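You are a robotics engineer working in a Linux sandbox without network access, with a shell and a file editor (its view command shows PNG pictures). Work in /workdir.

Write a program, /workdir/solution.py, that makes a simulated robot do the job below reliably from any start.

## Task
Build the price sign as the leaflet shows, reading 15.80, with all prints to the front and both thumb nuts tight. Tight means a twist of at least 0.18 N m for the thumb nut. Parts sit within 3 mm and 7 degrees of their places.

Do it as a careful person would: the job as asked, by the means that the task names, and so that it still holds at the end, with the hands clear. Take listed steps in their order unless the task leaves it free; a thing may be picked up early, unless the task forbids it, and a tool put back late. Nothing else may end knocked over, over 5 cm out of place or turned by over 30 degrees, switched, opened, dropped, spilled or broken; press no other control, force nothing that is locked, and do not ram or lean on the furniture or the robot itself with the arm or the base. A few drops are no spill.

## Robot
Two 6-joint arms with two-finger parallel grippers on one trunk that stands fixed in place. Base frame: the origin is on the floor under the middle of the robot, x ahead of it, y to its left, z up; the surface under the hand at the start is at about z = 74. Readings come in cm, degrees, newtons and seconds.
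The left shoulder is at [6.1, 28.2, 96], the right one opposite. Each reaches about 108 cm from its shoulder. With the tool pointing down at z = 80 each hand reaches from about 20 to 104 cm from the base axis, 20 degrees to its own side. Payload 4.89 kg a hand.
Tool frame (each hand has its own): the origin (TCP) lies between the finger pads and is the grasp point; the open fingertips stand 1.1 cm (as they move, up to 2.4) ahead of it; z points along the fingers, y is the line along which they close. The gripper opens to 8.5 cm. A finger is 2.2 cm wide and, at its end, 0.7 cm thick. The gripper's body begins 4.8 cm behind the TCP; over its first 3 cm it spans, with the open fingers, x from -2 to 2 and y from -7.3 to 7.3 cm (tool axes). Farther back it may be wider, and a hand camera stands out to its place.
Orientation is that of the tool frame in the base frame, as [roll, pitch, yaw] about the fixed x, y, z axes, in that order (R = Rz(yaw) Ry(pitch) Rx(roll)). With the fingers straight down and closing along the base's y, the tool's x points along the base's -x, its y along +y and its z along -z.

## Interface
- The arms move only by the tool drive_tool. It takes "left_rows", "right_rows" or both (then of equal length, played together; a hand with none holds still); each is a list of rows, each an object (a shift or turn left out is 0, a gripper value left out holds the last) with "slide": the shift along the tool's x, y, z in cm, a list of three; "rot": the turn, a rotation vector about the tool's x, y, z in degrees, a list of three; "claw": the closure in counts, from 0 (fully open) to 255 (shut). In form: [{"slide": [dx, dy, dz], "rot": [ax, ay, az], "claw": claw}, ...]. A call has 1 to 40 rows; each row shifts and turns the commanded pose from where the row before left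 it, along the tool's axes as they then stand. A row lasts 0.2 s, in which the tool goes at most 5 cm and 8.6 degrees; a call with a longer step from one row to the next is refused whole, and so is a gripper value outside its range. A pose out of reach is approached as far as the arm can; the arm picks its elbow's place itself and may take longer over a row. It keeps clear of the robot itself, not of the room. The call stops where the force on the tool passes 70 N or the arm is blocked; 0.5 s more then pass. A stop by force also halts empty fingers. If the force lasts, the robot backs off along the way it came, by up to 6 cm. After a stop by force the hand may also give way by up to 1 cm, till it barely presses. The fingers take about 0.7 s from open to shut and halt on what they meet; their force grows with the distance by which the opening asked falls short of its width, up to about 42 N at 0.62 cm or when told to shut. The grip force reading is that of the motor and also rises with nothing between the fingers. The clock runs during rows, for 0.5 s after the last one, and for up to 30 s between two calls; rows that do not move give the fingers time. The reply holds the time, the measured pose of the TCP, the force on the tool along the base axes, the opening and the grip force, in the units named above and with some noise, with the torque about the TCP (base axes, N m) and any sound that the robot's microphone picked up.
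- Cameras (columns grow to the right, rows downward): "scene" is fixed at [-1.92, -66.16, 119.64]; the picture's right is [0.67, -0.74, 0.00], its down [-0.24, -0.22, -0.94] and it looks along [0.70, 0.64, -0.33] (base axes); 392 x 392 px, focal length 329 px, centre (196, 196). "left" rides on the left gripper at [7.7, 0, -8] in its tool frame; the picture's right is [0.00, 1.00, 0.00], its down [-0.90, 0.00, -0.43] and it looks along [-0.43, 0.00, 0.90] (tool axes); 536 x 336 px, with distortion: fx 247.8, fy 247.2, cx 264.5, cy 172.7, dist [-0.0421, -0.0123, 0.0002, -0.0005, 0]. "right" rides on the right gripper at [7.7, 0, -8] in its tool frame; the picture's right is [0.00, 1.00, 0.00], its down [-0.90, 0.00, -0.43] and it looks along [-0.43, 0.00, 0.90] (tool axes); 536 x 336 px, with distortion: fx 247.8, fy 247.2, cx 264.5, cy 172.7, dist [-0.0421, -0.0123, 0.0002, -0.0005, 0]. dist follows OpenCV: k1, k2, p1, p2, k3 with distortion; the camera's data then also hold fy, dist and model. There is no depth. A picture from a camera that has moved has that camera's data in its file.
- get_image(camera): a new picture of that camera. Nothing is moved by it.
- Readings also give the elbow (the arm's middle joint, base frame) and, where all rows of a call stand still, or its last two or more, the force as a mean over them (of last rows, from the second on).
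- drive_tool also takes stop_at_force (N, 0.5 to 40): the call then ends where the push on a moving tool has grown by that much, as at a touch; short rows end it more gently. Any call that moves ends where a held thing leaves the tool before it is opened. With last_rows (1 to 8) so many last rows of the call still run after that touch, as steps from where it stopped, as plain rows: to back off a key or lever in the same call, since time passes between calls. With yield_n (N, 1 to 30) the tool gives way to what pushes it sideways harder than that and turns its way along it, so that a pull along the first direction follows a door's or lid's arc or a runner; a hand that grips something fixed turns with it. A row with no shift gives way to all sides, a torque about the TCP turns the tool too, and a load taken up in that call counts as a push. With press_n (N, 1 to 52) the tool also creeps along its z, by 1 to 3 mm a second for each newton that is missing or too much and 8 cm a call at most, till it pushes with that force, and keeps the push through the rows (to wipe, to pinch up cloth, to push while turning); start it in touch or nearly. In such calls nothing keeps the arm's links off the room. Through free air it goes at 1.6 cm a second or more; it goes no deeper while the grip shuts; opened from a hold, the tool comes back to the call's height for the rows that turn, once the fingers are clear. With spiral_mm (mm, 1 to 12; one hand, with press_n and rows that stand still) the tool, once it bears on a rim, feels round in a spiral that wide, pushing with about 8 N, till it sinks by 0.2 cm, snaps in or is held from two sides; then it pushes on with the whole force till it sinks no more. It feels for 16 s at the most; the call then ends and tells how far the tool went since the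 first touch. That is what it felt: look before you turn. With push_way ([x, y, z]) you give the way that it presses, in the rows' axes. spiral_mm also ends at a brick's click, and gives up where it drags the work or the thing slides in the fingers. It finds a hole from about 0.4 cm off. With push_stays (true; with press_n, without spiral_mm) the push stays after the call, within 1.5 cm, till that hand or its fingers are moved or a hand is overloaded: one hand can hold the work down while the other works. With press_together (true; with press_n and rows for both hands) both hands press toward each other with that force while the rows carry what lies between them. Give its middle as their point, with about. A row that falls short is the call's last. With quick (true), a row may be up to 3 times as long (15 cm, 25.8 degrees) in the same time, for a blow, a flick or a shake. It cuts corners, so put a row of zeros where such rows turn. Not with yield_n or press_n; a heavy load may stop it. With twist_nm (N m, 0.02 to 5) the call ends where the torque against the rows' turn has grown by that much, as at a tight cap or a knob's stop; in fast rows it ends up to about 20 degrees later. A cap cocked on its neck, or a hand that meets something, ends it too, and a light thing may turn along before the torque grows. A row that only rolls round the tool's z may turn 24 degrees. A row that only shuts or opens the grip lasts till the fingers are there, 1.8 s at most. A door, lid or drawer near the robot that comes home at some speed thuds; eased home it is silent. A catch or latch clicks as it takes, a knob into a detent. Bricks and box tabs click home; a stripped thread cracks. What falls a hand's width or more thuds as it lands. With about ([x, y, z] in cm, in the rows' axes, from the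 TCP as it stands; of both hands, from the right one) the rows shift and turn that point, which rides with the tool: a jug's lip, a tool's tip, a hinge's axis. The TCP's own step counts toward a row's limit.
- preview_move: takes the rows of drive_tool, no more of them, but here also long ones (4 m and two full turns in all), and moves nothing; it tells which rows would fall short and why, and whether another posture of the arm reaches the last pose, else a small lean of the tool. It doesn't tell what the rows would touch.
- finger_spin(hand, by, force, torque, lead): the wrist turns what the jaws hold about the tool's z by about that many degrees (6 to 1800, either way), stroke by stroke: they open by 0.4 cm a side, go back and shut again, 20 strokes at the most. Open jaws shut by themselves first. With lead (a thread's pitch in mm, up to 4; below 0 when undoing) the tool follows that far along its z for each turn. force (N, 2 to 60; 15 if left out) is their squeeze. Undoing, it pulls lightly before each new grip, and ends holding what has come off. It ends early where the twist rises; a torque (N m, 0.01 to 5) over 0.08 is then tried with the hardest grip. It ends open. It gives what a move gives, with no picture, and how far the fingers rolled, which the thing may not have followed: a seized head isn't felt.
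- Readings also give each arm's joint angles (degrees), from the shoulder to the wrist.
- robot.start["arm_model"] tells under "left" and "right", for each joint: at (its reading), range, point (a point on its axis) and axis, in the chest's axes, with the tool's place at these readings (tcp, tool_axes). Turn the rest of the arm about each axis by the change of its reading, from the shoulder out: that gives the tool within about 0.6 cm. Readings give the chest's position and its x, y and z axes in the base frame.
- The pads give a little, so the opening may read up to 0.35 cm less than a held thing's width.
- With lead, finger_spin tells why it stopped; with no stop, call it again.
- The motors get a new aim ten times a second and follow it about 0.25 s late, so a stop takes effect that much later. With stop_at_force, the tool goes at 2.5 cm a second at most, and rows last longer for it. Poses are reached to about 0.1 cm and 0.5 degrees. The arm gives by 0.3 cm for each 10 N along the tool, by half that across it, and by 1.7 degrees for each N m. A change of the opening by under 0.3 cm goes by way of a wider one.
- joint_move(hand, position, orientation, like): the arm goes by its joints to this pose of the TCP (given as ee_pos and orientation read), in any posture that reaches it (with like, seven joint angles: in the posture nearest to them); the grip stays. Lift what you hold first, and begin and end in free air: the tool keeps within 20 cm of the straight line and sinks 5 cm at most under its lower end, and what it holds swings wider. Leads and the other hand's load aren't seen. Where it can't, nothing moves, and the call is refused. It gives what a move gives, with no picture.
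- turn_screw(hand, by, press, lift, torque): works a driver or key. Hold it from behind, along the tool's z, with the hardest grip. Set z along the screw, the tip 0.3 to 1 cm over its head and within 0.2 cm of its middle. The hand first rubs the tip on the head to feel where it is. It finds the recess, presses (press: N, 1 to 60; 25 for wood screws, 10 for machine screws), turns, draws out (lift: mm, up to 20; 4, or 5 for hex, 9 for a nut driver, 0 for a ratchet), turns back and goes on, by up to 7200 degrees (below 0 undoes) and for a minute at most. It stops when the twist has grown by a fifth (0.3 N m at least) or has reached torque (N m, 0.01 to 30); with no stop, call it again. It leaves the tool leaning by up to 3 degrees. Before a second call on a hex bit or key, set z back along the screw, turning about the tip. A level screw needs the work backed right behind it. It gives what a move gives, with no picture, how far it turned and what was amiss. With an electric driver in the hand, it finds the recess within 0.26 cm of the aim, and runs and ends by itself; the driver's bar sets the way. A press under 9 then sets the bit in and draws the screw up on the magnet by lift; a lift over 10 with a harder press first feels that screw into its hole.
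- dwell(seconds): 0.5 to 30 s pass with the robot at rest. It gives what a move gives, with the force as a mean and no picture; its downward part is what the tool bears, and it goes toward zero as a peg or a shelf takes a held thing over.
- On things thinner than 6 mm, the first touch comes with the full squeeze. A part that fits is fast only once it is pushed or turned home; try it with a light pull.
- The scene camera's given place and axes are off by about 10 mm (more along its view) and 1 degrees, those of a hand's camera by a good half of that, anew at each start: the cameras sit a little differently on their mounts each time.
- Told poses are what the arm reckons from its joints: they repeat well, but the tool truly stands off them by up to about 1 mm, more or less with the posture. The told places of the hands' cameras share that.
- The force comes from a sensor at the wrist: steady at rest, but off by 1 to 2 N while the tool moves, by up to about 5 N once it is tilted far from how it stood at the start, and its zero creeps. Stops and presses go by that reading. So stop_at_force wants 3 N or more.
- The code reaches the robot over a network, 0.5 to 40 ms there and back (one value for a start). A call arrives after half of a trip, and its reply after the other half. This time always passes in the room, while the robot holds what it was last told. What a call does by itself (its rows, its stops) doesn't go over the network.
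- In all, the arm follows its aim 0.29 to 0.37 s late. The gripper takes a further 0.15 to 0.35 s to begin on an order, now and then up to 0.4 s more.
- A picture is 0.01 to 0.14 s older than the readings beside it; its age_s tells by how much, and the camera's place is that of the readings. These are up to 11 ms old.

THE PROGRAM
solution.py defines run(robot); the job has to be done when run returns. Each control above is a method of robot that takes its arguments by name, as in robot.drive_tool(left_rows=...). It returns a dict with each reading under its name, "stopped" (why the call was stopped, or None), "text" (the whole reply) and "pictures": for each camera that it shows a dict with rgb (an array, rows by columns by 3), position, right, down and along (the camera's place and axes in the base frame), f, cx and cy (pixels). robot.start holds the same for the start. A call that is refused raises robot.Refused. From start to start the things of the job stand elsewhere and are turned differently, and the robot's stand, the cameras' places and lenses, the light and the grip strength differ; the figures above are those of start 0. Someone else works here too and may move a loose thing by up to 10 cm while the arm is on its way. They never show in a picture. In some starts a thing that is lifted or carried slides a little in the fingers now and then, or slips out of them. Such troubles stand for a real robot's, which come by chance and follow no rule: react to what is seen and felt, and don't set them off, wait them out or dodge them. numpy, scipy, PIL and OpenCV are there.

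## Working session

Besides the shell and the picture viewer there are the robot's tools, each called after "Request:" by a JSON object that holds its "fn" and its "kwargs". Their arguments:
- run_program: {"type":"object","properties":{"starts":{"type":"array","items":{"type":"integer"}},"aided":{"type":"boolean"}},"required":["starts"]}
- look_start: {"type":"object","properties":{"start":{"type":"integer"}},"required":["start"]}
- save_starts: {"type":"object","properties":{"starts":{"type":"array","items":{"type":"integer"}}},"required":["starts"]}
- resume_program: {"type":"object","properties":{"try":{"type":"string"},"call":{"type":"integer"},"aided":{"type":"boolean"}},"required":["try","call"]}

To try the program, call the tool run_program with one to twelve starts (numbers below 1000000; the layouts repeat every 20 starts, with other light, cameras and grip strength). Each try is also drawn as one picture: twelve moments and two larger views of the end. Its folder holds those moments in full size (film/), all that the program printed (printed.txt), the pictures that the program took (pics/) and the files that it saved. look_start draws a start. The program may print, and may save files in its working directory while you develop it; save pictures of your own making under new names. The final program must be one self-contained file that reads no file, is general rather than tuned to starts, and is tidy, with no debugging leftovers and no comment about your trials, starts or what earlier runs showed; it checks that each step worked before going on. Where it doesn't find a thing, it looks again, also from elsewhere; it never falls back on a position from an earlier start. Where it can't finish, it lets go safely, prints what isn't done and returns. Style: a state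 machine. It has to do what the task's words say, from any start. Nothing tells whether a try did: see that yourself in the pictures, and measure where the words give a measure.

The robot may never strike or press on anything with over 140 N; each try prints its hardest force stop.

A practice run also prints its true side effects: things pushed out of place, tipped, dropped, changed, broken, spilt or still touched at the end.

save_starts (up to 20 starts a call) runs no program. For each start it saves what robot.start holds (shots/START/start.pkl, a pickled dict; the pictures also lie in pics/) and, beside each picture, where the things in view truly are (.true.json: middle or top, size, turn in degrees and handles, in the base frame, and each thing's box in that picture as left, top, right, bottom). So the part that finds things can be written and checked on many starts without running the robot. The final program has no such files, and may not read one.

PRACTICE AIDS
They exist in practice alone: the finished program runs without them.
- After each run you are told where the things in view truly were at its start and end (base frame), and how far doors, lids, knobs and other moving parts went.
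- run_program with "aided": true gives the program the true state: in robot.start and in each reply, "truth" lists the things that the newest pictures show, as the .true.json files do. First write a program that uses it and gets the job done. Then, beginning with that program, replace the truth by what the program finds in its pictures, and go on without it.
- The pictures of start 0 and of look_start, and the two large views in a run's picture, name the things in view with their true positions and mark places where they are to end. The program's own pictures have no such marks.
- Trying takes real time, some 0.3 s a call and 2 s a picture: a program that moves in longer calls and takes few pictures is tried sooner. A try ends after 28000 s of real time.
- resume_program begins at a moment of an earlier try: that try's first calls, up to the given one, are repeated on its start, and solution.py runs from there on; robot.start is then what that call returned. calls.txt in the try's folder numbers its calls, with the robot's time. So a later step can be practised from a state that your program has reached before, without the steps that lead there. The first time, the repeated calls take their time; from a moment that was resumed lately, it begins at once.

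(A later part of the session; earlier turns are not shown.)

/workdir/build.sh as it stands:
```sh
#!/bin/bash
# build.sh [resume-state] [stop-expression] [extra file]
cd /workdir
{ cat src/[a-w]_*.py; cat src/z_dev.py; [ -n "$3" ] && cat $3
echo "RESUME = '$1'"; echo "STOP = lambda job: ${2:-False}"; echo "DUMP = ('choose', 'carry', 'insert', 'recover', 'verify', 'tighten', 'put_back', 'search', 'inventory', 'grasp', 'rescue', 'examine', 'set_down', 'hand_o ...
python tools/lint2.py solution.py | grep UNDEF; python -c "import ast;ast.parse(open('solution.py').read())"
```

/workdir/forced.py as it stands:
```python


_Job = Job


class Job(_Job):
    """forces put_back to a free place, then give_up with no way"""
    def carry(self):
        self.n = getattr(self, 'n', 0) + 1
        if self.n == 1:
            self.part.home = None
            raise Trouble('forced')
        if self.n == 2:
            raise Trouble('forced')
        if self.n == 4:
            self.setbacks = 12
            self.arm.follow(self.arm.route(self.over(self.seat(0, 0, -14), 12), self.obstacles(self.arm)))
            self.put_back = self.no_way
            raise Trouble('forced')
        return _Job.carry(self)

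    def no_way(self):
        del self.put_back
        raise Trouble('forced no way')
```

Request:
{"fn": "run_program", "kwargs": {"starts": [289,290], "aided": true}}

```text
start 289: the program ran to its end; ended at 246 s after 158 calls; force stops 0; side effects: none; picture: runs/067_start289/film.png
truly, at the start (base frame, cm): sign base middle [62.6, -4.3, 76.2], turned -87.0 degrees; number one tile middle [52.5, 28.4, 78.3], turned -117.0 degrees; number five tile middle [66.4, 17.1, 78.3], turned -93.0 degrees; decimal point tile middle [49.5, 22.5, 78.3], turned -117.0 degrees; number eight tile middle [67.3, 36.9, 78.3], turned -93.0 degrees; number zero tile middle [55.5, 34.2, 78.3], turned -117.0 degrees; unit tile middle [67.1, 30.3, 78.3], turned -93.0 degrees; grooved post middle [69.9, -36.6, 84.0], turned -90.0 degrees; grooved post middle [70.0, -43.6, 84.0], turned 90.0 degrees; middle bar middle [42.5, -1.2, 74.7], turned 106.0 degrees; name board middle [80.4, -31.4, 78.4], turned -93.0 degrees; top rail middle [78.8, -1.4, 75.3], turned -77.0 degrees; offer star middle [79.2, 20.6, 79.2], turned -69.0 degrees; thumb nut middle [43.2, -23.8, 74.8], turned -24.0 degrees; thumb nut middle [70.0, -27.0, 74.8], turned -17.0 degrees; number six tile middle [58.5, 40.1, 78.3], turned -117.0 degrees
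truly, at the end (base frame, cm): sign base middle [62.6, -4.3, 76.2], turned -87.0 degrees; number one tile middle [62.0, 5.5, 79.1], turned -87.0 degrees; number five tile middle [48.2, 0.6, 77.5], turned -88.0 degrees; decimal point tile middle [49.5, 22.5, 78.3], turned -117.0 degrees; number zero tile middle [55.5, 34.2, 78.3], turned -117.0 degrees; unit tile middle [67.1, 30.3, 78.3], turned -93.0 degrees; grooved post middle [69.9, -36.6, 84.0], turned -90.0 degrees; grooved post middle [70.0, -43.6, 84.0], turned 90.0 degrees; middle bar middle [42.5, -1.2, 74.7], turned 106.0 degrees; name board middle [80.4, -31.4, 78.4], turned -93.0 degrees; top rail middle [78.8, -1.4, 75.3], turned -77.0 degrees; offer star middle [79.2, 20.6, 79.2], turned -69.0 degrees; thumb nut middle [43.2, -23.8, 74.8], turned -24.0 degrees; thumb nut middle [70.0, -27.0, 74.8], turned -17.0 degrees; number three tile middle [66.7, 23.7, 78.3], turned -93.0 degrees; near tile holder middle [54.0, 31.3, 75.0], turned -117.0 degrees
carry: forced
carry: forced
carry: forced
give_up: forced no way
Not done; still to be fitted: 5, ., 8, 0, unit, post, post, bar, board, rail, nut, nut, star
step 1 calls 158 pictures 36 real 241 own 10 clock 245.7

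start 290: the program ran to its end; ended at 255 s after 166 calls; force stops 0; side effects: none; picture: runs/067_start290/film.png
truly, at the start (base frame, cm): sign base middle [64.0, -1.5, 76.2], turned -90.0 degrees; number one tile middle [45.7, 28.7, 78.3], turned -62.0 degrees; number five tile middle [61.7, 21.6, 78.3], turned -92.0 degrees; decimal point tile middle [48.8, 22.9, 78.3], turned -62.0 degrees; number eight tile middle [62.3, 41.4, 78.3], turned -92.0 degrees; number zero tile middle [42.6, 34.5, 78.3], turned -62.0 degrees; unit tile middle [62.2, 34.8, 78.3], turned -92.0 degrees; grooved post middle [51.1, -40.0, 84.0], turned -51.0 degrees; grooved post middle [55.5, -45.5, 84.0], turned 129.0 degrees; middle bar middle [49.1, 2.5, 74.7], turned 77.0 degrees; name board middle [75.3, -32.9, 78.4], turned -109.0 degrees; top rail middle [77.2, 4.0, 75.3], turned -102.0 degrees; offer star middle [81.1, 29.6, 79.2], turned -102.0 degrees; thumb nut middle [51.0, -30.8, 74.8], turned 173.0 degrees; thumb nut middle [55.7, -22.7, 74.8], turned 12.0 degrees; number three tile middle [61.9, 28.2, 78.3], turned -92.0 degrees
truly, at the end (base frame, cm): sign base middle [64.0, -1.5, 76.2], turned -90.0 degrees; number one tile middle [64.0, 8.4, 79.1], turned -90.0 degrees; number five tile middle [49.8, 4.0, 78.9], turned -91.0 degrees; decimal point tile middle [48.8, 22.9, 78.3], turned -62.0 degrees; number eight tile middle [62.3, 41.4, 78.3], turned -92.0 degrees; number zero tile middle [42.6, 34.5, 78.3], turned -62.0 degrees; unit tile middle [62.2, 34.8, 78.3], turned -92.0 degrees; grooved post middle [51.1, -40.0, 84.0], turned -51.0 degrees; grooved post middle [55.5, -45.5, 84.0], turned 129.0 degrees; middle bar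 middle [49.1, 2.5, 74.7], turned 77.0 degrees; name board middle [75.3, -32.9, 78.4], turned -109.0 degrees; top rail middle [77.2, 4.0, 75.3], turned -102.0 degrees; offer star middle [81.1, 29.6, 79.2], turned -102.0 degrees; thumb nut middle [51.0, -30.8, 74.8], turned 173.0 degrees; thumb nut middle [55.7, -22.7, 74.8], turned 12.0 degrees; number three tile middle [61.9, 28.2, 78.3], turned -92.0 degrees
carry: forced
carry: forced
carry: forced
give_up: forced no way
Not done; still to be fitted: 5, ., 8, 0, unit, post, post, bar, board, rail, nut, nut, star
step 1 calls 166 pictures 36 real 247 own 10 clock 255.2
```

```bash
cd /workdir && ./build.sh '' False drops.py
```

```text
(no output)
```

Request:
{"fn": "run_program", "kwargs": {"starts": [291,292,293,294,295,227,228,229], "aided": true}}

```text
start 291: the program ran to its end; ended at 2291 s after 1263 calls; force stops 0; side effects: none; picture: runs/068_start291/film.png
truly, at the start (base frame, cm): sign base middle [71.0, -3.0, 76.2], turned -88.0 degrees; number one tile middle [57.8, 28.3, 78.3], turned -80.0 degrees; number five tile middle [68.4, 23.4, 78.3], turned -84.0 degrees; decimal point tile middle [58.9, 21.8, 78.3], turned -80.0 degrees; number eight tile middle [66.2, 43.1, 78.3], turned -84.0 degrees; number zero tile middle [56.7, 34.8, 78.3], turned -80.0 degrees; unit tile middle [67.0, 36.5, 78.3], turned -84.0 degrees; grooved post middle [60.2, -36.4, 84.0], turned -67.0 degrees; grooved post middle [62.9, -42.8, 84.0], turned 113.0 degrees; middle bar middle [46.1, -1.1, 74.7], turned 36.0 degrees; name board middle [75.1, -36.3, 78.4], turned -78.0 degrees; top rail middle [80.0, 0.3, 75.3], turned -91.0 degrees; offer star middle [86.9, 20.7, 79.2],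 turned -78.0 degrees; thumb nut middle [60.1, -14.5, 74.8], turned -113.0 degrees; thumb nut middle [61.4, -27.1, 74.8], turned 170.0 degrees; number six tile middle [55.5, 41.3, 78.3], turned -80.0 degrees
truly, at the end (base frame, cm): sign base middle [71.0, -3.0, 76.2], turned -88.0 degrees; number one tile middle [70.7, 6.9, 79.1], turned -88.0 degrees; number five tile middle [70.8, 2.7, 79.1], turned -89.0 degrees; decimal point tile middle [70.9, -0.4, 79.1], turned -88.0 degrees; number eight tile middle [71.0, -3.7, 79.1], turned -88.0 degrees; number zero tile middle [71.1, -7.8, 79.1], turned -88.0 degrees; unit tile middle [71.2, -12.3, 79.1], turned -88.0 degrees; grooved post middle [70.6, 10.2, 84.8], turned -90.0 degrees; grooved post middle [71.3, -16.3, 84.8], turned 89.0 degrees; middle bar middle [71.0, -3.0, 83.5], turned 92.0 degrees; name board middle [70.9, -3.0, 87.8], turned -88.0 degrees; top rail middle [71.0, -3.0, 92.9], turned -88.0 degrees; offer star middle [71.0, -3.0, 97.2], turned -88.0 degrees; thumb nut middle [70.6, 10.2, 93.6], turned -54.0 degrees; thumb nut middle [71.3, -16.3, 93.6], turned -69.0 degrees; number six tile middle [55.5, 41.3, 78.3], turned -80.0 degrees
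HEARD 81 carry 1 ['heard: thud']
DROP 81 1
TRACED 100 1 at [64.5 10.3 75.6] tilt 108 False err [ 0.06  0.01 -0.12] tilt 108
TRACED 128 1 at [44.1 18.  74.4] tilt 90 False err [ 0.02  0.06 -0.  ] tilt 90
TRACED 158 1 at [44.2 15.  77.5] tilt 0 True err [-0.05  0.02  0.02] tilt 0
HEARD 353 carry post ['heard: thud']
DROP 353 post
TRACED 372 post at [53.9 -9.5 75. ] tilt 90 True err [0.06 0.04 0.  ] tilt 90
TRACED 403 post at [ 47.  -24.   83.2] tilt 0 True err [-0.02  0.01  0.  ] tilt 0
DROP 450 post
TRACED 479 post at [ 74.  -61.7  75.4] tilt 90 True err [-11.14  18.94   8.61] tilt 0
HEARD 482 rescue post ['the right wrist leant on something, up to 10 N']
HEARD 483 rescue post ['the right wrist leant on something, up to 52 N']
rescue: the right arm was stopped: stopped in row 4 (right hand): the arm was blocked (forearm on something outside); the commanded pose is now the measured one
TRACED 554 post at [ 74.  -61.6  75.3] tilt 90 True err [-10.94  18.66   8.7 ] tilt 0
HEARD 558 rescue post ['the right wrist leant on something, up to 64 N']
rescue: the right arm was stopped: stopped in row 4 (right hand): the arm was blocked (forearm on something outside); the commanded pose is now the measured one
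TRACED 629 post at [ 74.  -61.7  75.3] tilt 90 True err [-10.84  18.61   8.67] tilt 0
rescue: the right arm was stopped: stopped in row 4 (right hand): the force on the tool changed by as much as was asked; the commanded pose now lies on the row's line, as far along as the tool got
TRACED 684 post at [ 63.1 -43.1  84.1] tilt 0 True err [ 0.06 -0.03 -0.08] tilt 0
EVENT 688 approach post above: post rack  err 0.42 0.59 -0.06 yaw -7.2 tilt 0 [74.0, 77.0] open 4.4
HEARD 737 carry bar ['heard: thud']
DROP 737 bar
TRACED 756 bar at [46.2 -1.1 74.9] tilt 2 True err [-0.02  0.   -0.18] tilt 0
HEARD 909 carry rail ['heard: thud']
DROP 909 rail
examine: the rail was not found
TRACED 991 rail at [79.8  0.3 75.4] tilt 4 True err [ 0.06  0.07 -0.13] tilt 0
TRACED 1019 rail at [44.1 -0.1 75.3] tilt 0 True err [-0.05 -0.    0.03] tilt 0
HEARD 1109 carry nut ['heard: thud']
DROP 1109 nut
TRACED 1128 nut at [ 72.4 -42.9  74.8] tilt 180 True err [-0.03 -0.02 -0.  ] tilt 180
TRACED 1160 nut at [ 52.8 -20.9  75.3] tilt 88 True err [ 0.    0.05 -0.09] tilt 90
TRACED 1190 nut at [ 52.9 -21.2  74.8] tilt 0 True err [-0.04  0.03  0.  ] tilt 0
The sign is built, and both nuts are tight.
step 14 calls 1263 pictures 267 real 1893 own 379 clock 2290.8

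start 292: the program ran to its end; ended at 260 s after 205 calls; force stops 0; side effects: none; picture: runs/068_start292/film.png
truly, at the start (base frame, cm): sign base middle [48.4, 0.6, 76.2], turned -85.0 degrees; number one tile middle [48.1, 31.2, 78.3], turned -76.0 degrees; number five tile middle [62.0, 14.1, 78.3], turned -95.0 degrees; decimal point tile middle [49.7, 24.8, 78.3], turned -76.0 degrees; number eight tile middle [63.8, 33.8, 78.3], turned -95.0 degrees; number zero tile middle [46.5, 37.6, 78.3], turned -76.0 degrees; unit tile middle [63.3, 27.3, 78.3], turned -95.0 degrees; grooved post middle [44.8, -34.5, 84.0], turned -127.0 degrees; grooved post middle [40.6, -40.2, 84.0], turned 53.0 degrees; middle bar middle [79.5, 0.3, 74.7], turned -85.0 degrees; name board middle [61.3, -22.1, 78.4], turned -85.0 degrees; top rail middle [74.3, -4.0, 75.3], turned 90.0 degrees; offer star middle [76.4, 20.2, 79.2], turned -103.0 degrees; thumb nut middle [36.5, -16.0, 74.8], turned -41.0 degrees; thumb nut middle [48.4, -25.3, 74.8], turned 136.0 degrees; number six tile middle [44.9, 44.0, 78.3], turned -76.0 degrees
truly, at the end (base frame, cm): sign base middle [48.4, 0.6, 76.2], turned -85.0 degrees; number one tile middle [65.0, 3.0, 74.4], turned 120.0 degrees; number five tile middle [62.0, 14.1, 78.3], turned -95.0 degrees; decimal point tile middle [49.7, 24.8, 78.3], turned -76.0 degrees; number eight tile middle [63.8, 33.8, 78.3], turned -95.0 degrees; number zero tile middle [46.5, 37.6, 78.3], turned -76.0 degrees; unit tile middle [63.3, 27.3, 78.3], turned -95.0 degrees; grooved post middle [44.8, -34.5, 84.0], turned -127.0 degrees; grooved post middle [40.6, -40.2, 84.0], turned 53.0 degrees; middle bar middle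 [79.5, 0.3, 74.7], turned -85.0 degrees; name board middle [61.3, -22.1, 78.4], turned -85.0 degrees; top rail middle [74.3, -4.0, 75.3], turned 90.0 degrees; thumb nut middle [36.5, -16.0, 74.8], turned -41.0 degrees; thumb nut middle [48.4, -25.3, 74.8], turned 136.0 degrees; number three tile middle [62.6, 20.7, 78.3], turned -95.0 degrees; far tile holder middle [63.0, 24.0, 75.0], turned -95.0 degrees
inventory: not found: tile rack
HEARD 103 carry 1 ['heard: thud']
DROP 103 1
TRACED 122 1 at [39.4 20.6 74.4] tilt 90 True err [ 0.02  0.03 -0.  ] tilt 90
TRACED 150 1 at [65.   3.  74.4] tilt 90 True err [ 0.   -0.01 -0.  ] tilt 90
set_down: the left arm has no free way to a free place
set_down: the left arm has no free way to a free place
set_down: the left arm has no free way to a free place
set_down: the left arm has no free way to a free place
set_down: the left arm has no free way to a free place
set_down: the left arm has no free way to a free place
set_down: the left arm has no free way to a free place
set_down: the left arm has no free way to a free place
set_down: the left arm has no free way to a free place
set_down: the left arm has no free way to a free place
set_down: the left arm has no free way to a free place
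set_down: the left arm has no free way to a free place
set_down: the left arm has no free way to a free place
give_up: the left arm has no free way to a free place
Not done; still to be fitted: 1, 5, ., 8, 0, unit, post, post, bar, board, rail, nut, nut, star
step 0 calls 205 pictures 40 real 325 own 46 clock 260.0

start 293: the program ran to its end; ended at 2020 s after 1109 calls; force stops 0; side effects: none; picture: runs/068_start293/film.png
truly, at the start (base frame, cm): sign base middle [64.7, -3.9, 76.2], turned -97.0 degrees; number one tile middle [49.2, 30.3, 78.3], turned -81.0 degrees; number five tile middle [64.2, 23.9, 78.3], turned -109.0 degrees; decimal point tile middle [50.2, 23.7, 78.3], turned -81.0 degrees; number eight tile middle [70.6, 42.6, 78.3], turned -109.0 degrees; number zero tile middle [48.1, 36.8, 78.3], turned -81.0 degrees; unit tile middle [68.5, 36.4, 78.3], turned -109.0 degrees; grooved post middle [67.6, -38.7, 84.0], turned -107.0 degrees; grooved post middle [65.5, -45.4, 84.0], turned 73.0 degrees; middle bar middle [43.7, -0.5, 74.7], turned 48.0 degrees; name board middle [78.7, -33.4, 78.4], turned -106.0 degrees; top rail middle [78.3, -1.1, 75.3], turned 72.0 degrees; offer star middle [82.5, 26.1, 79.2], turned -91.0 degrees; thumb nut middle [48.5, -28.6, 74.8], turned -117.0 degrees; thumb nut middle [54.5, -13.7, 74.8], turned -97.0 degrees; number six tile middle [47.1, 43.3, 78.3], turned -81.0 degrees
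truly, at the end (base frame, cm): sign base middle [64.7, -3.9, 76.2], turned -97.0 degrees; number one tile middle [65.9, 5.9, 79.1], turned -96.0 degrees; number five tile middle [65.4, 1.9, 79.1], turned -97.0 degrees; decimal point tile middle [65.0, -1.3, 79.1], turned -97.0 degrees; number eight tile middle [64.7, -4.4, 79.1], turned -97.0 degrees; number zero tile middle [64.1, -8.5, 79.1], turned -96.0 degrees; unit tile middle [63.6, -13.0, 79.1], turned -97.0 degrees; grooved post middle [66.3, 9.3, 84.8], turned -99.0 degrees; grooved post middle [63.1, -17.0, 84.8], turned 81.0 degrees; middle bar middle [64.7, -3.9, 83.5], turned -97.0 degrees; name board middle [64.7, -3.8, 87.8], turned -97.0 degrees; top rail middle [64.8, -3.8, 92.9], turned 83.0 degrees; offer star middle [64.7, -3.8, 97.2], turned -97.0 degrees; thumb nut middle [63.1, -17.0, 93.6], turned -63.0 degrees; thumb nut middle [66.3, 9.3, 93.6], turned 93.0 degrees; number six tile middle [47.1, 43.3, 78.3], turned -81.0 degrees
DROP 192 0
TRACED 211 0 at [57.7 -8.5 75.4] tilt 106 False err [ 0.04 -0.02  0.  ] tilt 106
TRACED 244 0 at [ 44.1 -18.   77.5] tilt 0 True err [-0.06  0.04  0.  ] tilt 0
HEARD 293 carry unit ['heard: thud']
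carry: the part slipped out of the fingers
TRACED 312 unit at [68.3 19.9 74.4] tilt 90 False err [ 0.01 -0.04 -0.  ] tilt 90
TRACED 352 unit at [40.9 12.  77.5] tilt 180 True err [ 0.08 -0.01  0.04] tilt 180
TRACED 388 unit at [41.  15.  76.1] tilt 90 True err [-0.03  0.06  0.02] tilt 90
TRACED 417 unit at [41.  11.9 77.5] tilt 0 True err [0.03 0.05 0.02] tilt 0
DROP 505 post
TRACED 524 post at [ 51.5 -37.2  75. ] tilt 90 True err [0.05 0.04 0.  ] tilt 90
TRACED 562 post at [ 44.  -18.   83.2] tilt 0 True err [0.06 0.01 0.  ] tilt 0
grasp: the right arm was stopped: stopped in row 5 (right hand): the force on the tool changed by as much as was asked; the commanded pose now lies on the row's line, as far along as the tool got
find: the bar is not where it was
HEARD 769 carry rail ['heard: thud']
DROP 769 rail
TRACED 785 rail at [78.4 -1.1 75.3] tilt 0 True err [0.03 0.01 0.03] tilt 0
HEARD 838 carry nut ['heard: thud']
DROP 838 nut
examine: the nut was not found
TRACED 929 nut at [44.7 14.9 75.1] tilt 90 True err [ 0.05 -0.05  0.05] tilt 90
TRACED 960 nut at [40.9  8.9 74.8] tilt 0 True err [-0.01  0.05  0.  ] tilt 0
EVENT 1058 carry star carried: star held err -0.03 -0.00 -0.51 yaw 0.3 tilt 1 [97.4, 106.3] open 0.41
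EVENT 1062 insert star inserted: star held err -0.09 -0.00 -0.49 yaw 0.3 tilt 0 [92.8, 101.6] open 0.41
EVENT 1071 verify star verify: star  err -0.02 -0.30 0.00 yaw -0.5 tilt 6 [92.8, 101.6] open 1.8
verify: the star does not sit right
The sign is built, and both nuts are tight.
step 14 calls 1109 pictures 223 real 1601 own 171 clock 2020.5

start 294: the program ran to its end; ended at 2483 s after 1346 calls; force stops 0; side effects: none; picture: runs/068_start294/film.png
truly, at the start (base frame, cm): sign base middle [66.6, -0.2, 76.2], turned -90.0 degrees; number one tile middle [58.2, 28.8, 78.3], turned -85.0 degrees; number five tile middle [67.8, 25.7, 78.3], turned -87.0 degrees; decimal point tile middle [58.8, 22.2, 78.3], turned -85.0 degrees; number eight tile middle [66.7, 45.5, 78.3], turned -87.0 degrees; number zero tile middle [57.6, 35.4, 78.3], turned -85.0 degrees; unit tile middle [67.1, 38.9, 78.3], turned -87.0 degrees; grooved post middle [56.5, -37.2, 84.0], turned -103.0 degrees; grooved post middle [54.9, -44.0, 84.0], turned 77.0 degrees; middle bar middle [52.3, -6.0, 74.7], turned -121.0 degrees; name board middle [78.9, -31.7, 78.4], turned -82.0 degrees; top rail middle [78.4, -2.3, 75.3], turned -91.0 degrees; offer star middle [77.5, 29.2, 79.2], turned -102.0 degrees; thumb nut middle [37.7, -17.6, 74.8], turned 50.0 degrees; thumb nut middle [69.2, -25.1, 74.8], turned 116.0 degrees; number six tile middle [57.1, 41.9, 78.3], turned -85.0 degrees
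truly, at the end (base frame, cm): sign base middle [66.6, -0.2, 76.2], turned -90.0 degrees; number one tile middle [66.5, 9.6, 79.1], turned -90.0 degrees; number five tile middle [66.5, 5.6, 79.1], turned -91.0 degrees; decimal point tile middle [66.5, 2.3, 79.1], turned -90.0 degrees; number eight tile middle [66.5, -0.8, 79.1], turned -90.0 degrees; number zero tile middle [66.6, -5.0, 79.1], turned -90.0 degrees; unit tile middle [66.7, -9.4, 79.1], turned -90.0 degrees; grooved post middle [66.5, 13.1, 84.8], turned -92.0 degrees; grooved post middle [66.6, -13.5, 84.8], turned 88.0 degrees; middle bar middle [66.6, -0.2, 83.5], turned -90.0 degrees; name board middle [66.6, -0.2, 87.8], turned -90.0 degrees; top rail middle [66.6, -0.1, 92.9], turned -89.0 degrees; offer star middle [66.6, -0.1, 97.2], turned -90.0 degrees; thumb nut middle [66.6, -13.5, 93.6], turned -175.0 degrees; thumb nut middle [66.5, 13.1, 93.6], turned 160.0 degrees; number six tile middle [57.0, 41.9, 78.3], turned -85.0 degrees
75.5] tilt 82 False err [-0.07 -0.09 -0.11] tilt 98
TRACED 284 8 at [41.  36.  74.4] tilt 90 False err [-0.04 -0.03 -0.  ] tilt 90
TRACED 315 8 at [41.2 35.9 77.5] tilt 180 True err [-0.06 -0.03  0.02] tilt 180
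HEARD 333 set_down 8 ['the left forearm leant on something, up to 60 N']
set_down: the left arm was stopped: stopped in row 6 (left hand): the arm was blocked; the commanded pose is now the measured one
TRACED 357 8 at [41.  27.  74.4] tilt 90 False err [-0.08 -0.03 -0.  ] tilt 90
TRACED 386 8 at [41.  23.9 77.5] tilt 180 True err [-0.04  0.07  0.02] tilt 180
TRACED 415 8 at [41.  18.  75.7] tilt 90 True err [-0.12  0.06  0.02] tilt 90
TRACED 444 8 at [41.  15.  77.5] tilt 0 True err [-0.14  0.04  0.  ] tilt 0
DROP 489 0
TRACED 508 0 at [62.3 33.  74.4] tilt 90 False err [-0.08  0.02 -0.  ] tilt 90
TRACED 538 0 at [41.  12.  74.4] tilt 90 False err [-0.14  0.04 -0.  ] tilt 90
rescue: the fingers did not close on the 0
TRACED 567 0 at [39.1  5.9 74.4] tilt 90 False err [-0.08  0.01 -0.  ] tilt 90
TRACED 600 0 at [40.9  3.1 77.5] tilt 180 True err [-0.12  0.02  0.04] tilt 180
TRACED 634 0 at [40.8 20.9 75.7] tilt 90 True err [-0.05 -0.02  0.02] tilt 90
TRACED 670 0 at [40.9 20.9 77.5] tilt 0 True err [-0.03 -0.01  0.02] tilt 0
carry: the part slipped out of the fingers
TRACED 707 0 at [44.9 26.8 75.7] tilt 90 True err [-0.09 -0.09  0.02] tilt 90
TRACED 743 0 at [40.9 30.3 77.5] tilt 0 True err [-0.05 -0.06  0.  ] tilt 0
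inspect: the 0 is askew
grasp: the part slipped out of the fingers
TRACED 1027 board at [ 78.8 -31.8  78.5] tilt 3 True err [ 0.03  0.01 -0.12] tilt 3
EVENT 1040 carry board carried: board held err 0.09 -0.03 -1.28 yaw -0.2 tilt 0 [96.5, 103.8] open 0.4
HEARD 1103 carry rail ['heard: thud']
DROP 1103 rail
TRACED 1119 rail at [78.1 -2.4 75.3] tilt 0 True err [-0.01  0.01  0.03] tilt 0
DROP 1206 nut
TRACED 1249 nut at [ 67.  -13.7  94.4] tilt 22 True err [ 0.04  0.   -0.11] tilt 24
EVENT 1262 set_down nut set: nut  err -25.11 19.58 -18.80 yaw 0.0 tilt 2 [74.0, 75.7] open 2.56
TRACED 1276 nut at [ 47.1 -12.1  74.8] tilt 0 True err [0.02 0.01 0.  ] tilt 0
EVENT 1286 grasp nut lifted: nut  err -25.11 19.68 -15.80 yaw 0.0 tilt 1 [76.9, 78.6] open 2.6
EVENT 1289 carry nut carried: nut  err -26.65 0.03 4.90 yaw 0.0 tilt 1 [97.7, 99.4] open 2.6
EVENT 1294 insert nut inserted: nut  err -26.55 -0.07 0.60 yaw 0.0 tilt 0 [93.4, 95.0] open 2.6
The sign is built, and both nuts are tight.
step 14 calls 1346 pictures 271 real 1673 own 122 clock 2482.8

start 295: the program ran to its end; ended at 1198 s after 796 calls; force stops 0; side effects: none; picture: runs/068_start295/film.png
truly, at the start (base frame, cm): sign base middle [57.1, 7.7, 76.2], turned -81.0 degrees; number one tile middle [36.9, 29.4, 78.3], turned -112.0 degrees; number five tile middle [64.0, 33.4, 78.3], turned -92.0 degrees; decimal point tile middle [34.4, 23.2, 78.3], turned -112.0 degrees; number eight tile middle [64.8, 53.2, 78.3], turned -92.0 degrees; number zero tile middle [39.4, 35.5, 78.3], turned -112.0 degrees; unit tile middle [64.6, 46.6, 78.3], turned -92.0 degrees; grooved post middle [47.9, -29.2, 84.0], turned -53.0 degrees; grooved post middle [52.1, -34.8, 84.0], turned 127.0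 degrees; middle bar middle [36.5, 3.5, 74.7], turned -84.0 degrees; name board middle [73.1, -24.6, 78.4], turned -71.0 degrees; top rail middle [73.4, 8.1, 75.3], turned 66.0 degrees; offer star middle [77.6, 37.6, 79.2], turned -75.0 degrees; thumb nut middle [43.0, -1.3, 74.8], turned -33.0 degrees; thumb nut middle [53.9, -11.9, 74.8], turned -166.0 degrees; number six tile middle [41.8, 41.6, 78.3], turned -112.0 degrees
truly, at the end (base frame, cm): sign base middle [57.0, 7.7, 76.2], turned -81.0 degrees; number one tile middle [55.3, 17.4, 79.1], turned -82.0 degrees; number five tile middle [55.7, 13.4, 79.1], turned -81.0 degrees; decimal point tile middle [56.6, 10.2, 79.1], turned -81.0 degrees; number eight tile middle [56.5, 16.6, 79.1], turned -81.0 degrees; number zero tile middle [39.4, 35.5, 78.3], turned -112.0 degrees; unit tile middle [64.6, 46.6, 78.3], turned -92.0 degrees; grooved post middle [47.9, -29.2, 84.0], turned -53.0 degrees; grooved post middle [52.1, -34.8, 84.0], turned 127.0 degrees; middle bar middle [28.7, 7.5, 74.7], turned -83.0 degrees; name board middle [73.1, -24.6, 78.4], turned -71.0 degrees; top rail middle [73.4, 8.1, 75.3], turned 66.0 degrees; offer star middle [77.6, 37.6, 79.2], turned -75.0 degrees; thumb nut middle [43.0, -1.3, 74.8], turned -33.0 degrees; thumb nut middle [53.9, -11.9, 74.8], turned -166.0 degrees; near tile holder middle [38.2, 32.4, 75.0], turned -112.0 degrees
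bove: 1  err -0.02 -0.43 0.00 yaw 0.0 tilt 7 [75.6, 82.6] open 3.12
EVENT 576 approach 8 above: 5  err -0.06 -0.37 0.00 yaw 0.0 tilt 7 [75.6, 82.6] open 3.12
EVENT 584 grasp 8 lifted: 6  err -0.00 -0.08 3.04 yaw -0.3 tilt 0 [77.8, 84.8] open 0.88
EVENT 584 grasp 8 lifted: 8 held err 18.69 23.79 -2.16 yaw 30.7 tilt 21 [75.5, 82.4] open 0.88
EVENT 587 carry 8 carried: 6  err 26.45 27.03 11.74 yaw 30.7 tilt 1 [86.5, 93.5] open 0.88
EVENT 587 carry 8 carried: 8 held err -8.49 1.35 -10.88 yaw 0.0 tilt 21 [75.5, 82.4] open 0.88
EVENT 592 insert 8 inserted: 6  err 26.48 26.94 0.84 yaw 30.7 tilt 0 [75.6, 82.6] open 0.88
EVENT 592 insert 8 inserted: 8 held err -8.37 1.34 -0.10 yaw -0.1 tilt 21 [75.5, 82.4] open 0.88
EVENT 599 verify 8 verify: 8  err -8.45 1.32 -0.20 yaw 0.0 tilt 21 [75.5, 82.4] open 2.2
inspect: the 1 is askew
grasp: the fingers did not close on the 1
EVENT 626 approach 1 above: 8  err -8.45 1.24 0.00 yaw 2.0 tilt 0 [75.6, 82.6] open 3.2
grasp: the fingers did not close on the 1
EVENT 640 approach 1 above: 8  err -8.58 1.29 0.00 yaw 2.0 tilt 0 [75.6, 82.6] open 3.2
grasp: the fingers did not close on the 1
EVENT 653 approach 1 above: 8  err -8.63 1.30 0.00 yaw 2.1 tilt 0 [75.6, 82.6] open 3.2
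grasp: the fingers did not close on the 1
EVENT 668 approach 1 above: 8  err -8.86 1.20 0.00 yaw 2.0 tilt 0 [75.6, 82.6] open 3.2
grasp: the fingers did not close on the 1
EVENT 683 approach 1 above: 8  err -8.98 1.23 0.00 yaw 1.0 tilt 0 [75.6, 82.6] open 3.24
grasp: the fingers did not close on the 1
EVENT 697 approach 1 above: 8  err -9.06 1.26 0.00 yaw 2.1 tilt 0 [75.6, 82.6] open 3.24
grasp: the fingers did not close on the 1
grasp: the fingers did not close on the 1
EVENT 728 approach 1 above: 8  err -9.18 1.25 0.00 yaw 1.1 tilt 0 [75.6, 82.6] open 3.2
grasp: the fingers did not close on the 1
EVENT 743 approach 1 above: 5  err -0.08 -0.47 0.00 yaw -0.1 tilt 7 [75.6, 82.6] open 3.12
EVENT 743 approach 1 above: 8  err -9.24 1.29 0.00 yaw -0.1 tilt 0 [75.6, 82.6] open 3.12
grasp: the fingers did not close on the 1
EVENT 757 approach 1 above: 8  err -9.37 1.20 0.00 yaw -0.1 tilt 0 [75.6, 82.6] open 3.12
grasp: the fingers did not close on the 1
EVENT 773 approach 1 above: 8  err -9.49 1.22 0.00 yaw 0.1 tilt 0 [75.6, 82.6] open 3.12
grasp: the fingers did not close on the 1
grasp: the fingers did not close on the 1
Not done; still to be fitted: 1, 0, unit, post, post, bar, board, rail, nut, nut, star
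step 0 calls 796 pictures 176 real 889 own 82 clock 1198.0

start 227: the program ran to its end; ended at 1701 s after 916 calls; force stops 0; side effects: none; picture: runs/068_start227/film.png
truly, at the start (base frame, cm): sign base middle [61.3, 7.3, 76.2], turned -90.0 degrees; number one tile middle [41.6, 30.1, 78.3], turned -91.0 degrees; number five tile middle [65.4, 31.3, 78.3], turned -87.0 degrees; decimal point tile middle [41.5, 23.5, 78.3], turned -91.0 degrees; number eight tile middle [64.4, 51.1, 78.3], turned -87.0 degrees; number zero tile middle [41.7, 36.7, 78.3], turned -91.0 degrees; unit tile middle [64.8, 44.5, 78.3], turned -87.0 degrees; grooved post middle [44.6, -26.3, 84.0], turned -67.0 degrees; grooved post middle [47.3, -32.8, 84.0], turned 113.0 degrees; middle bar middle [43.6, 5.8, 74.7], turned -63.0 degrees; name board middle [77.9, -26.0, 78.4], turned -91.0 degrees; top rail middle [76.8, 16.2, 75.3], turned -68.0 degrees; offer star middle [80.5, 39.8, 79.2], turned -89.0 degrees; thumb nut middle [71.5, -3.4, 74.8], turned 21.0 degrees; thumb nut middle [79.3, -8.3, 74.8], turned 30.0 degrees; number three tile middle [65.1, 37.9, 78.3], turned -87.0 degrees
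truly, at the end (base frame, cm): sign base middle [61.3, 7.3, 76.2], turned -90.0 degrees; number one tile middle [61.2, 17.1, 79.1], turned -90.0 degrees; number five tile middle [61.2, 13.0, 79.1], turned -90.0 degrees; decimal point tile middle [61.2, 9.8, 79.1], turned -89.0 degrees; number eight tile middle [61.2, 6.6, 79.1], turned -90.0 degrees; number zero tile middle [61.3, 2.5, 79.1], turned -89.0 degrees; unit tile middle [61.3, -2.0, 79.1], turned -90.0 degrees; grooved post middle [61.2, 20.6, 84.8], turned -92.0 degrees; grooved post middle [61.3, -6.0, 84.8], turned 89.0 degrees; middle bar middle [61.3, 7.3, 83.5], turned 91.0 degrees; name board middle [61.3, 7.3, 87.8], turned -90.0 degrees; top rail middle [61.3, 7.4, 92.9], turned -89.0 degrees; offer star middle [61.3, 7.3, 97.2], turned -90.0 degrees; thumb nut middle [61.2, 20.6, 93.6], turned 71.0 degrees; thumb nut middle [61.4, -6.0, 93.6], turned 84.0 degrees; number six tile middle [41.8, 43.3, 78.3], turned -91.0 degrees
HEARD 81 carry 1 ['heard: thud']
DROP 81 1
TRACED 100 1 at [65.4 14.5 76. ] tilt 90 True err [ 0.03  0.03 -0.01] tilt 90
TRACED 132 1 at [ 62.1 -21.   77.5] tilt 0 True err [0.01 0.06 0.02] tilt 0
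HEARD 209 carry . ['heard: thud']
DROP 209 .
TRACED 228 . at [48.5 18.6 77.5] tilt 0 True err [-0.07 -0.04  0.  ] tilt 0
HEARD 300 carry 0 ['heard: thud']
DROP 300 0
TRACED 319 0 at [56.1 24.5 74.4] tilt 90 True err [ 0.05  0.02 -0.  ] tilt 90
TRACED 353 0 at [ 62.2 -21.   77.5] tilt 0 True err [0.03 0.03 0.02] tilt 0
DROP 401 unit
TRACED 426 unit at [62.6 16.6 79. ] tilt 179 False err [ 0.08 -0.04  0.06] tilt 0
TRACED 459 unit at [53.1 30.  74.4] tilt 90 False err [ 0.12  0.05 -0.  ] tilt 90
TRACED 498 unit at [ 61.9 -21.   77.5] tilt 0 True err [0.07 0.03 0.02] tilt 0
grasp: the left arm was stopped: stopped in row 4 (left hand): the force on the tool changed by as much as was asked; the commanded pose now lies on the row's line, as far along as the tool got
find: the bar is not where it was
The sign is built, and both nuts are tight.
step 14 calls 916 pictures 183 real 1242 own 68 clock 1701.0

start 228: the program ran to its end; ended at 2434 s after 1293 calls; force stops 0; side effects: none; picture: runs/068_start228/film.png
truly, at the start (base frame, cm): sign base middle [65.4, -0.1, 76.2], turned -92.0 degrees; number one tile middle [53.4, 28.2, 78.3], turned -99.0 degrees; number five tile middle [68.4, 23.6, 78.3], turned -89.0 degrees; decimal point tile middle [52.3, 21.7, 78.3], turned -99.0 degrees; number eight tile middle [67.9, 43.4, 78.3], turned -89.0 degrees; number zero tile middle [54.5, 34.7, 78.3], turned -99.0 degrees; unit tile middle [68.1, 36.8, 78.3], turned -89.0 degrees; grooved post middle [58.4, -30.0, 84.0], turned -102.0 degrees; grooved post middle [57.0, -36.9, 84.0], turned 78.0 degrees; middle bar middle [44.8, -1.4, 74.7], turned 27.0 degrees; name board middle [69.7, -33.6, 78.4], turned -77.0 degrees; top rail middle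 [77.6, -2.3, 75.3], turned 86.0 degrees; offer star middle [83.0, 29.4, 79.2], turned -55.0 degrees; thumb nut middle [53.5, -21.7, 74.8], turned -22.0 degrees; thumb nut middle [60.7, -20.9, 74.8], turned 38.0 degrees; number six tile middle [55.6, 41.2, 78.3], turned -99.0 degrees
truly, at the end (base frame, cm): sign base middle [65.4, -0.1, 76.2], turned -92.0 degrees; number one tile middle [65.7, 9.8, 79.1], turned -91.0 degrees; number five tile middle [65.5, 5.7, 79.1], turned -92.0 degrees; decimal point tile middle [65.5, 2.5, 79.1], turned -92.0 degrees; number eight tile middle [65.3, -0.6, 79.1], turned -92.0 degrees; number zero tile middle [65.2, -4.8, 79.1], turned -92.0 degrees; unit tile middle [65.1, -9.3, 79.1], turned -92.0 degrees; grooved post middle [65.9, 13.2, 84.8], turned -94.0 degrees; grooved post middle [65.0, -13.4, 84.8], turned 86.0 degrees; middle bar middle [65.4, 0.0, 83.5], turned 88.0 degrees; name board middle [65.4, 0.0, 87.8], turned -92.0 degrees; top rail middle [65.5, 0.0, 92.9], turned 88.0 degrees; offer star middle [65.5, 0.0, 97.2], turned 88.0 degrees; thumb nut middle [65.0, -13.4, 93.6], turned 22.0 degrees; thumb nut middle [65.8, 13.2, 93.6], turned 38.0 degrees; number six tile middle [55.6, 41.2, 78.3], turned -99.0 degrees
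110 5
TRACED 129 5 at [68.5 23.7 78.2] tilt 0 True err [-0.06  0.02  0.09] tilt 0
EVENT 140 grasp 5 lifted: 5 held err -0.33 -0.04 -0.56 yaw -0.7 tilt 13 [76.8, 84.4] open 0.88
EVENT 152 insert 5 inserted: 5 held err -0.32 0.04 0.30 yaw -0.4 tilt 14 [75.6, 83.2] open 0.92
EVENT 163 insert 5 inserted: 1  err -0.02 -0.36 0.00 yaw -0.3 tilt 7 [75.6, 82.6] open 0.92
insert: the 5 does not go in
EVENT 213 approach 5 above: 5  err -0.92 0.02 0.00 yaw 0.3 tilt 0 [74.8, 81.8] open 3.2
inspect: the 1 is askew
DROP 321 8
TRACED 340 8 at [72.9 14.4 74.4] tilt 90 True err [ 0.04  0.03 -0.  ] tilt 90
TRACED 374 8 at [ 42.6 -29.1  74.4] tilt 90 False err [ 0.1  -0.04 -0.  ] tilt 90
TRACED 406 8 at [ 41.  -30.   74.4] tilt 90 False err [ 0.09 -0.02 -0.  ] tilt 90
TRACED 442 8 at [ 41.1 -30.   77.5] tilt 180 True err [ 0.12 -0.02  0.04] tilt 180
TRACED 471 8 at [ 41.  -21.1  74.4] tilt 90 False err [ 0.04 -0.03 -0.  ] tilt 90
TRACED 503 8 at [ 41.  -21.1  77.5] tilt 0 True err [0.01 0.05 0.02] tilt 0
inspect: the 8 is askew
grasp: the part slipped out of the fingers
TRACED 663 unit at [68.2 36.3 78.1] tilt 1 True err [0.05 0.11 0.17] tilt 0
HEARD 675 carry unit ['heard: thud']
DROP 675 unit
TRACED 694 unit at [68.1 36.2 78.2] tilt 0 True err [-0.02  0.08  0.1 ] tilt 0
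DROP 744 post
TRACED 762 post at [56.5 18.1 75. ] tilt 90 True err [-0.02  0.06  0.  ] tilt 90
EVENT 772 rescue post lifted: 1  err -0.07 0.32 0.00 yaw -0.4 tilt 7 [75.6, 82.6] open 2.01
TRACED 798 post at [ 40.9 -30.   83.2] tilt 0 True err [ 0.15 -0.04  0.  ] tilt 0
inspect: the 1 is askew
EVENT 906 grasp bar lifted: bar held err -0.09 0.06 -0.87 yaw 0.3 tilt 0 [76.0, 77.5] open 1.8
carry: the part slipped out of the fingers
TRACED 928 bar at [46.3 -4.4 74.6] tilt 0 True err [ 0.06 -0.02  0.06] tilt 180
EVENT 939 grasp bar lifted: bar held err -0.00 0.05 0.00 yaw -0.6 tilt 180 [77.0, 78.4] open 1.8
EVENT 1016 verify bar verify: bar  err -0.02 0.05 0.00 yaw -0.3 tilt 180 [82.8, 84.2] open 3.2
HEARD 1213 carry star ['heard: thud']
DROP 1213 star
TRACED 1232 star at [78.8 26.5 75.3] tilt 106 True err [0.01 0.05 0.06] tilt 106
TRACED 1256 star at [ 64.    0.1 105.3] tilt 1 True err [ 0.03 -0.1   0.02] tilt 0
EVENT 1277 carry star carried: star held err 0.09 0.04 0.09 yaw -179.4 tilt 0 [98.0, 106.8] open 0.41
EVENT 1291 verify star verify: star  err -0.03 0.09 0.00 yaw 179.7 tilt 0 [92.8, 101.6] open 1.84
The sign is built, and both nuts are tight.
step 14 calls 1293 pictures 244 real 1689 own 101 clock 2433.9

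start 229: the program ran to its end; ended at 1406 s after 751 calls; force stops 0; side effects: none; picture: runs/068_start229/film.png
truly, at the start (base frame, cm): sign base middle [62.6, -4.3, 76.2], turned -87.0 degrees; number one tile middle [52.5, 28.4, 78.3], turned -117.0 degrees; number five tile middle [66.4, 17.1, 78.3], turned -93.0 degrees; decimal point tile middle [49.5, 22.5, 78.3], turned -117.0 degrees; number eight tile middle [67.3, 36.9, 78.3], turned -93.0 degrees; number zero tile middle [55.5, 34.2, 78.3], turned -117.0 degrees; unit tile middle [67.1, 30.3, 78.3], turned -93.0 degrees; grooved post middle [69.9, -36.6, 84.0], turned -90.0 degrees; grooved post middle [70.0, -43.6, 84.0], turned 90.0 degrees; middle bar middle [42.5, -1.2, 74.7], turned 106.0 degrees; name board middle [80.4, -31.4, 78.4], turned -93.0 degrees; top rail middle [78.8, -1.4, 75.3], turned -77.0 degrees; offer star middle [79.2, 20.6, 79.2], turned -69.0 degrees; thumb nut middle [43.2, -23.8, 74.8], turned -24.0 degrees; thumb nut middle [70.0, -27.0, 74.8], turned -17.0 degrees; number six tile middle [58.5, 40.1, 78.3], turned -117.0 degrees
truly, at the end (base frame, cm): sign base middle [62.6, -4.3, 76.2], turned -87.0 degrees; number one tile middle [62.0, 5.5, 79.1], turned -87.0 degrees; number five tile middle [62.2, 1.5, 79.1], turned -87.0 degrees; decimal point tile middle [62.4, -1.7, 79.1], turned -87.0 degrees; number eight tile middle [62.6, -4.9, 79.1], turned -87.0 degrees; number zero tile middle [62.8, -9.0, 79.1], turned -87.0 degrees; unit tile middle [63.1, -13.5, 79.1], turned -87.0 degrees; grooved post middle [61.9, 9.0, 84.8], turned -89.0 degrees; grooved post middle [63.3, -17.5, 84.8], turned 91.0 degrees; middle bar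 middle [62.6, -4.3, 83.5], turned 93.0 degrees; name board middle [62.5, -4.2, 87.8], turned -87.0 degrees; top rail middle [62.6, -4.2, 92.9], turned -87.0 degrees; offer star middle [62.6, -4.3, 97.2], turned -87.0 degrees; thumb nut middle [63.3, -17.5, 93.6], turned 38.0 degrees; thumb nut middle [61.9, 9.0, 93.6], turned 26.0 degrees; number six tile middle [58.5, 40.1, 78.3], turned -117.0 degrees
HEARD 253 carry unit ['heard: thud']
DROP 253 unit
TRACED 272 unit at [ 63.  -13.5  79. ] tilt 3 True err [ 0.14 -0.02  0.14] tilt 0
DROP 353 post
HEARD 354 recover post ['heard: thud']
TRACED 372 post at [ 57.2 -39.5  75. ] tilt 90 True err [0.04 0.03 0.  ] tilt 90
TRACED 402 post at [ 53.  -36.1  83.2] tilt 0 True err [ 0.03 -0.02  0.  ] tilt 0
DROP 590 rail
TRACED 609 rail at [73.  -3.3 75.3] tilt 0 True err [-0.02 -0.01  0.03] tilt 0
The sign is built, and both nuts are tight.
step 14 calls 751 pictures 150 real 1113 own 41 clock 1406.5
```

```bash
cd /workdir; grep -v -e PREVIEW -e "^    trace" runs/068_start295/notes.txt | awk '/DROP 8/{f=1} f' | cut -c1-220 | head -120
```

```text
    DROP 8
[336] 501s recover 8
    leads [56.86 15.77 79.78  0.61] [56.99 15.48 80.78  0.43]
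[345] 512s examine 8
    merit 3 0.45
[355] 525s examine 8
    merit 3 0.44
[365] 540s examine 8
    merit 3 0.47
[375] 556s examine 8
    SETBACK examine the 8 was not found
[375] 556s withdraw 8
[377] 561s choose 8
[377] 561s recover 8
    leads [56.89 15.52 80.64  0.48] [56.82 15.43 79.71  0.46] [57.26 15.49 78.94  0.43] [56.91 15.45 79.55  0.4 ] [58.56 30.3  77.34 -0.02] [55.17 17.61 78.81  0.49] [55.18 16.97 77.76  0.45]
[412] 598s examine 8
    merit 3 0.48
[424] 616s examine 8
    merit 3 0.41
[434] 632s examine 8
    merit 3 0.4
[444] 648s examine 8
    SETBACK examine the 8 was not found
[444] 648s withdraw 8
[446] 652s choose 8
[446] 652s recover 8
    leads [56.78 15.74 79.64  0.56] [56.86 15.99 80.59  0.39] [56.96 15.46 79.96  0.48] [56.95 15.46 79.95  0.46] [57.98 15.82 77.72  0.3 ] [55.38 17.45 79.15  0.59] [55.17 16.37 79.1   0.44] [39.78 37.13 80.1   0.28]
[481] 690s examine 8
    merit 3 0.51
[493] 709s examine 8
    merit 3 0.43
[503] 724s examine 8
    merit 3 0.49
[513] 740s examine 8
    SETBACK examine the 8 was not found
[513] 740s withdraw 8
[515] 744s choose 8
[515] 744s recover 8
    leads [56.78 15.88 80.63  0.56] [56.84 15.54 80.98  0.45] [56.94 15.28 79.99  0.49] [56.94 15.38 79.68  0.49] [58.   32.75 78.47 -0.17] [57.2  16.05 79.23  0.52] [41.76 41.04 77.59  0.48] [57.06 15.61 79.    0.46] [4
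[550] 782s examine 8
    merit 3 0.46
[562] 802s examine 8
    merit 3 0.49
    orient [0.7  0.22 0.   0.  ]
    TRACED 572 8 at [41.9 41.7 78.2] tilt 1 True err [ 15.16 -26.05   0.68] tilt 21
[572] 817s take_up 8
    holder tile rack err 18.58 23.78 1.13 yaw 30.7 tilt 21
[572] 817s approach 8
    EVENT 576 approach 8 above: 1  err -0.02 -0.43 0.00 yaw 0.0 tilt 7 [75.6, 82.6] open 3.12
    EVENT 576 approach 8 above: 5  err -0.06 -0.37 0.00 yaw 0.0 tilt 7 [75.6, 82.6] open 3.12
    above ('left', 180, 0, 0) 0.43 0.87 0.75 err 18.67 23.75 0.74 yaw 30.7 tilt 21
    own 0.87 [ 0.04  0.    0.01 -0.    0.    0.07]
[576] 822s grasp 8
    gripped 0.88 26.1 [-1.  -0.4 -0.6]
    EVENT 584 grasp 8 lifted: 6  err -0.00 -0.08 3.04 yaw -0.3 tilt 0 [77.8, 84.8] open 0.88
    EVENT 584 grasp 8 lifted: 8 held err 18.69 23.79 -2.16 yaw 30.7 tilt 21 [75.5, 82.4] open 0.88
[584] 831s carry 8
    confirm 0.71
    EVENT 587 carry 8 carried: 6  err 26.45 27.03 11.74 yaw 30.7 tilt 1 [86.5, 93.5] open 0.88
    EVENT 587 carry 8 carried: 8 held err -8.49 1.35 -10.88 yaw 0.0 tilt 21 [75.5, 82.4] open 0.88
    base 1.0 err -0.02 0.09 0.00 yaw 0.0 tilt 0
[587] 836s insert 8
    stopped stopped in row 35 (l [-1.1 -0.9  0.1] [ 0.12 -0.04 -0.02] [-0.1   0.   -0.15  0.1   0.3   0.13]
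    EVENT 592 insert 8 inserted: 6  err 26.48 26.94 0.84 yaw 30.7 tilt 0 [75.6, 82.6] open 0.88
    EVENT 592 insert 8 inserted: 8 held err -8.37 1.34 -0.10 yaw -0.1 tilt 21 [75.5, 82.4] open 0.88
[595] 854s verify 8
    EVENT 599 verify 8 verify: 8  err -8.45 1.32 -0.20 yaw 0.0 tilt 21 [75.5, 82.4] open 2.2
    verify 0.83 [-0.04  0.04 -0.    0.48  0.47 -0.36] [] err -8.45 1.32 -0.20 yaw 0.0 tilt 21
[599] 858s choose 
[599] 858s inspect 
    inspect 1 0.72 [ 0.02 -0.04 -0.13  5.09 -0.77 -0.14] err -0.04 -0.38 0.00 yaw 0.0 tilt 7
    inspect 5 0.47 [-0.12  0.02 -0.4   3.86  0.42  0.21] err -0.08 -0.31 0.00 yaw 0.0 tilt 7
    inspect . 0.74 [-0.09  0.02  0.02  0.18  0.52  0.05] err -0.10 -0.00 0.00 yaw 0.0 tilt 0
    inspect 8 0.76 [-0.13 -0.01  0.   -0.    1.44  0.57] err -8.45 1.32 -0.20 yaw 0.0 tilt 21
[605] 862s choose 
[605] 862s find 1
    found left 0.66 err -0.05 -0.47 0.00 yaw -0.0 tilt 7
[608] 864s approach 1
    above ('left', 0, 0, 0) 1.59 0.67 0.64 err -0.05 -0.44 -0.03 yaw 0.1 tilt 7
[612] 868s grasp 1
    SETBACK grasp the fingers did not close on the 1
[617] 879s withdraw 1
[619] 885s choose 1
[619] 885s find 1
    found left 0.75 err 0.03 -0.06 0.00 yaw -2.0 tilt 0
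[622] 888s approach 1
    EVENT 626 approach 1 above: 8  err -8.45 1.24 0.00 yaw 2.0 tilt 0 [75.6, 82.6] open 3.2
    above ('left', 180, 0, 0) 1.59 0.76 0.78 err 0.01 -0.04 -0.02 yaw -2.0 tilt 0
[626] 893s grasp 1
    SETBACK grasp the fingers did not close on the 1
[631] 903s withdraw 1
[633] 909s choose 1
[633] 909s find 1
    found left 0.78 err -0.01 -0.03 0.00 yaw -1.0 tilt 0
[636] 912s approach 1
    EVENT 640 approach 1 above: 8  err -8.58 1.29 0.00 yaw 2.0 tilt 0 [75.6, 82.6] open 3.2
    above ('left', 0, 8, 0) 1.6 0.77 0.56 err -0.00 -0.02 -0.06 yaw -1.0 tilt 0
[640] 917s grasp 1
    SETBACK grasp the fingers did not close on the 1
[644] 927s withdraw 1
[646] 932s choose 1
[646] 932s find 1
    found left 0.77 err -0.06 -0.02 0.00 yaw -0.9 tilt 0
[649] 936s approach 1
    EVENT 653 approach 1 above: 8  err -8.63 1.30 0.00 yaw 2.1 tilt 0 [75.6, 82.6] open 3.2
    above ('left', 180, -8, 0) 1.6 0.79 0.74 err -0.05 -0.02 -0.01 yaw -1.0 tilt 0
[653] 941s grasp 1
    SETBACK grasp the fingers did not close on the 1
[659] 952s withdraw 1
[661] 958s choose 1
[661] 958s find 1
    found left 0.71 err -0.07 -0.05 0.00 yaw -1.0 tilt 0
[664] 961s approach 1
    EVENT 668 approach 1 above: 8  err -8.86 1.20 0.00 yaw 2.0 tilt 0 [75.6, 82.6] open 3.2
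    above ('left', 0, -8, 0) 1.37 0.72 0.66 err -0.09 -0.03 -0.07 yaw -0.8 tilt 0
[668] 966s grasp 1
    SETBACK grasp the fingers did not close on the 1
[674] 978s withdraw 1
[676] 983s choose 1
[676] 983s find 1
```

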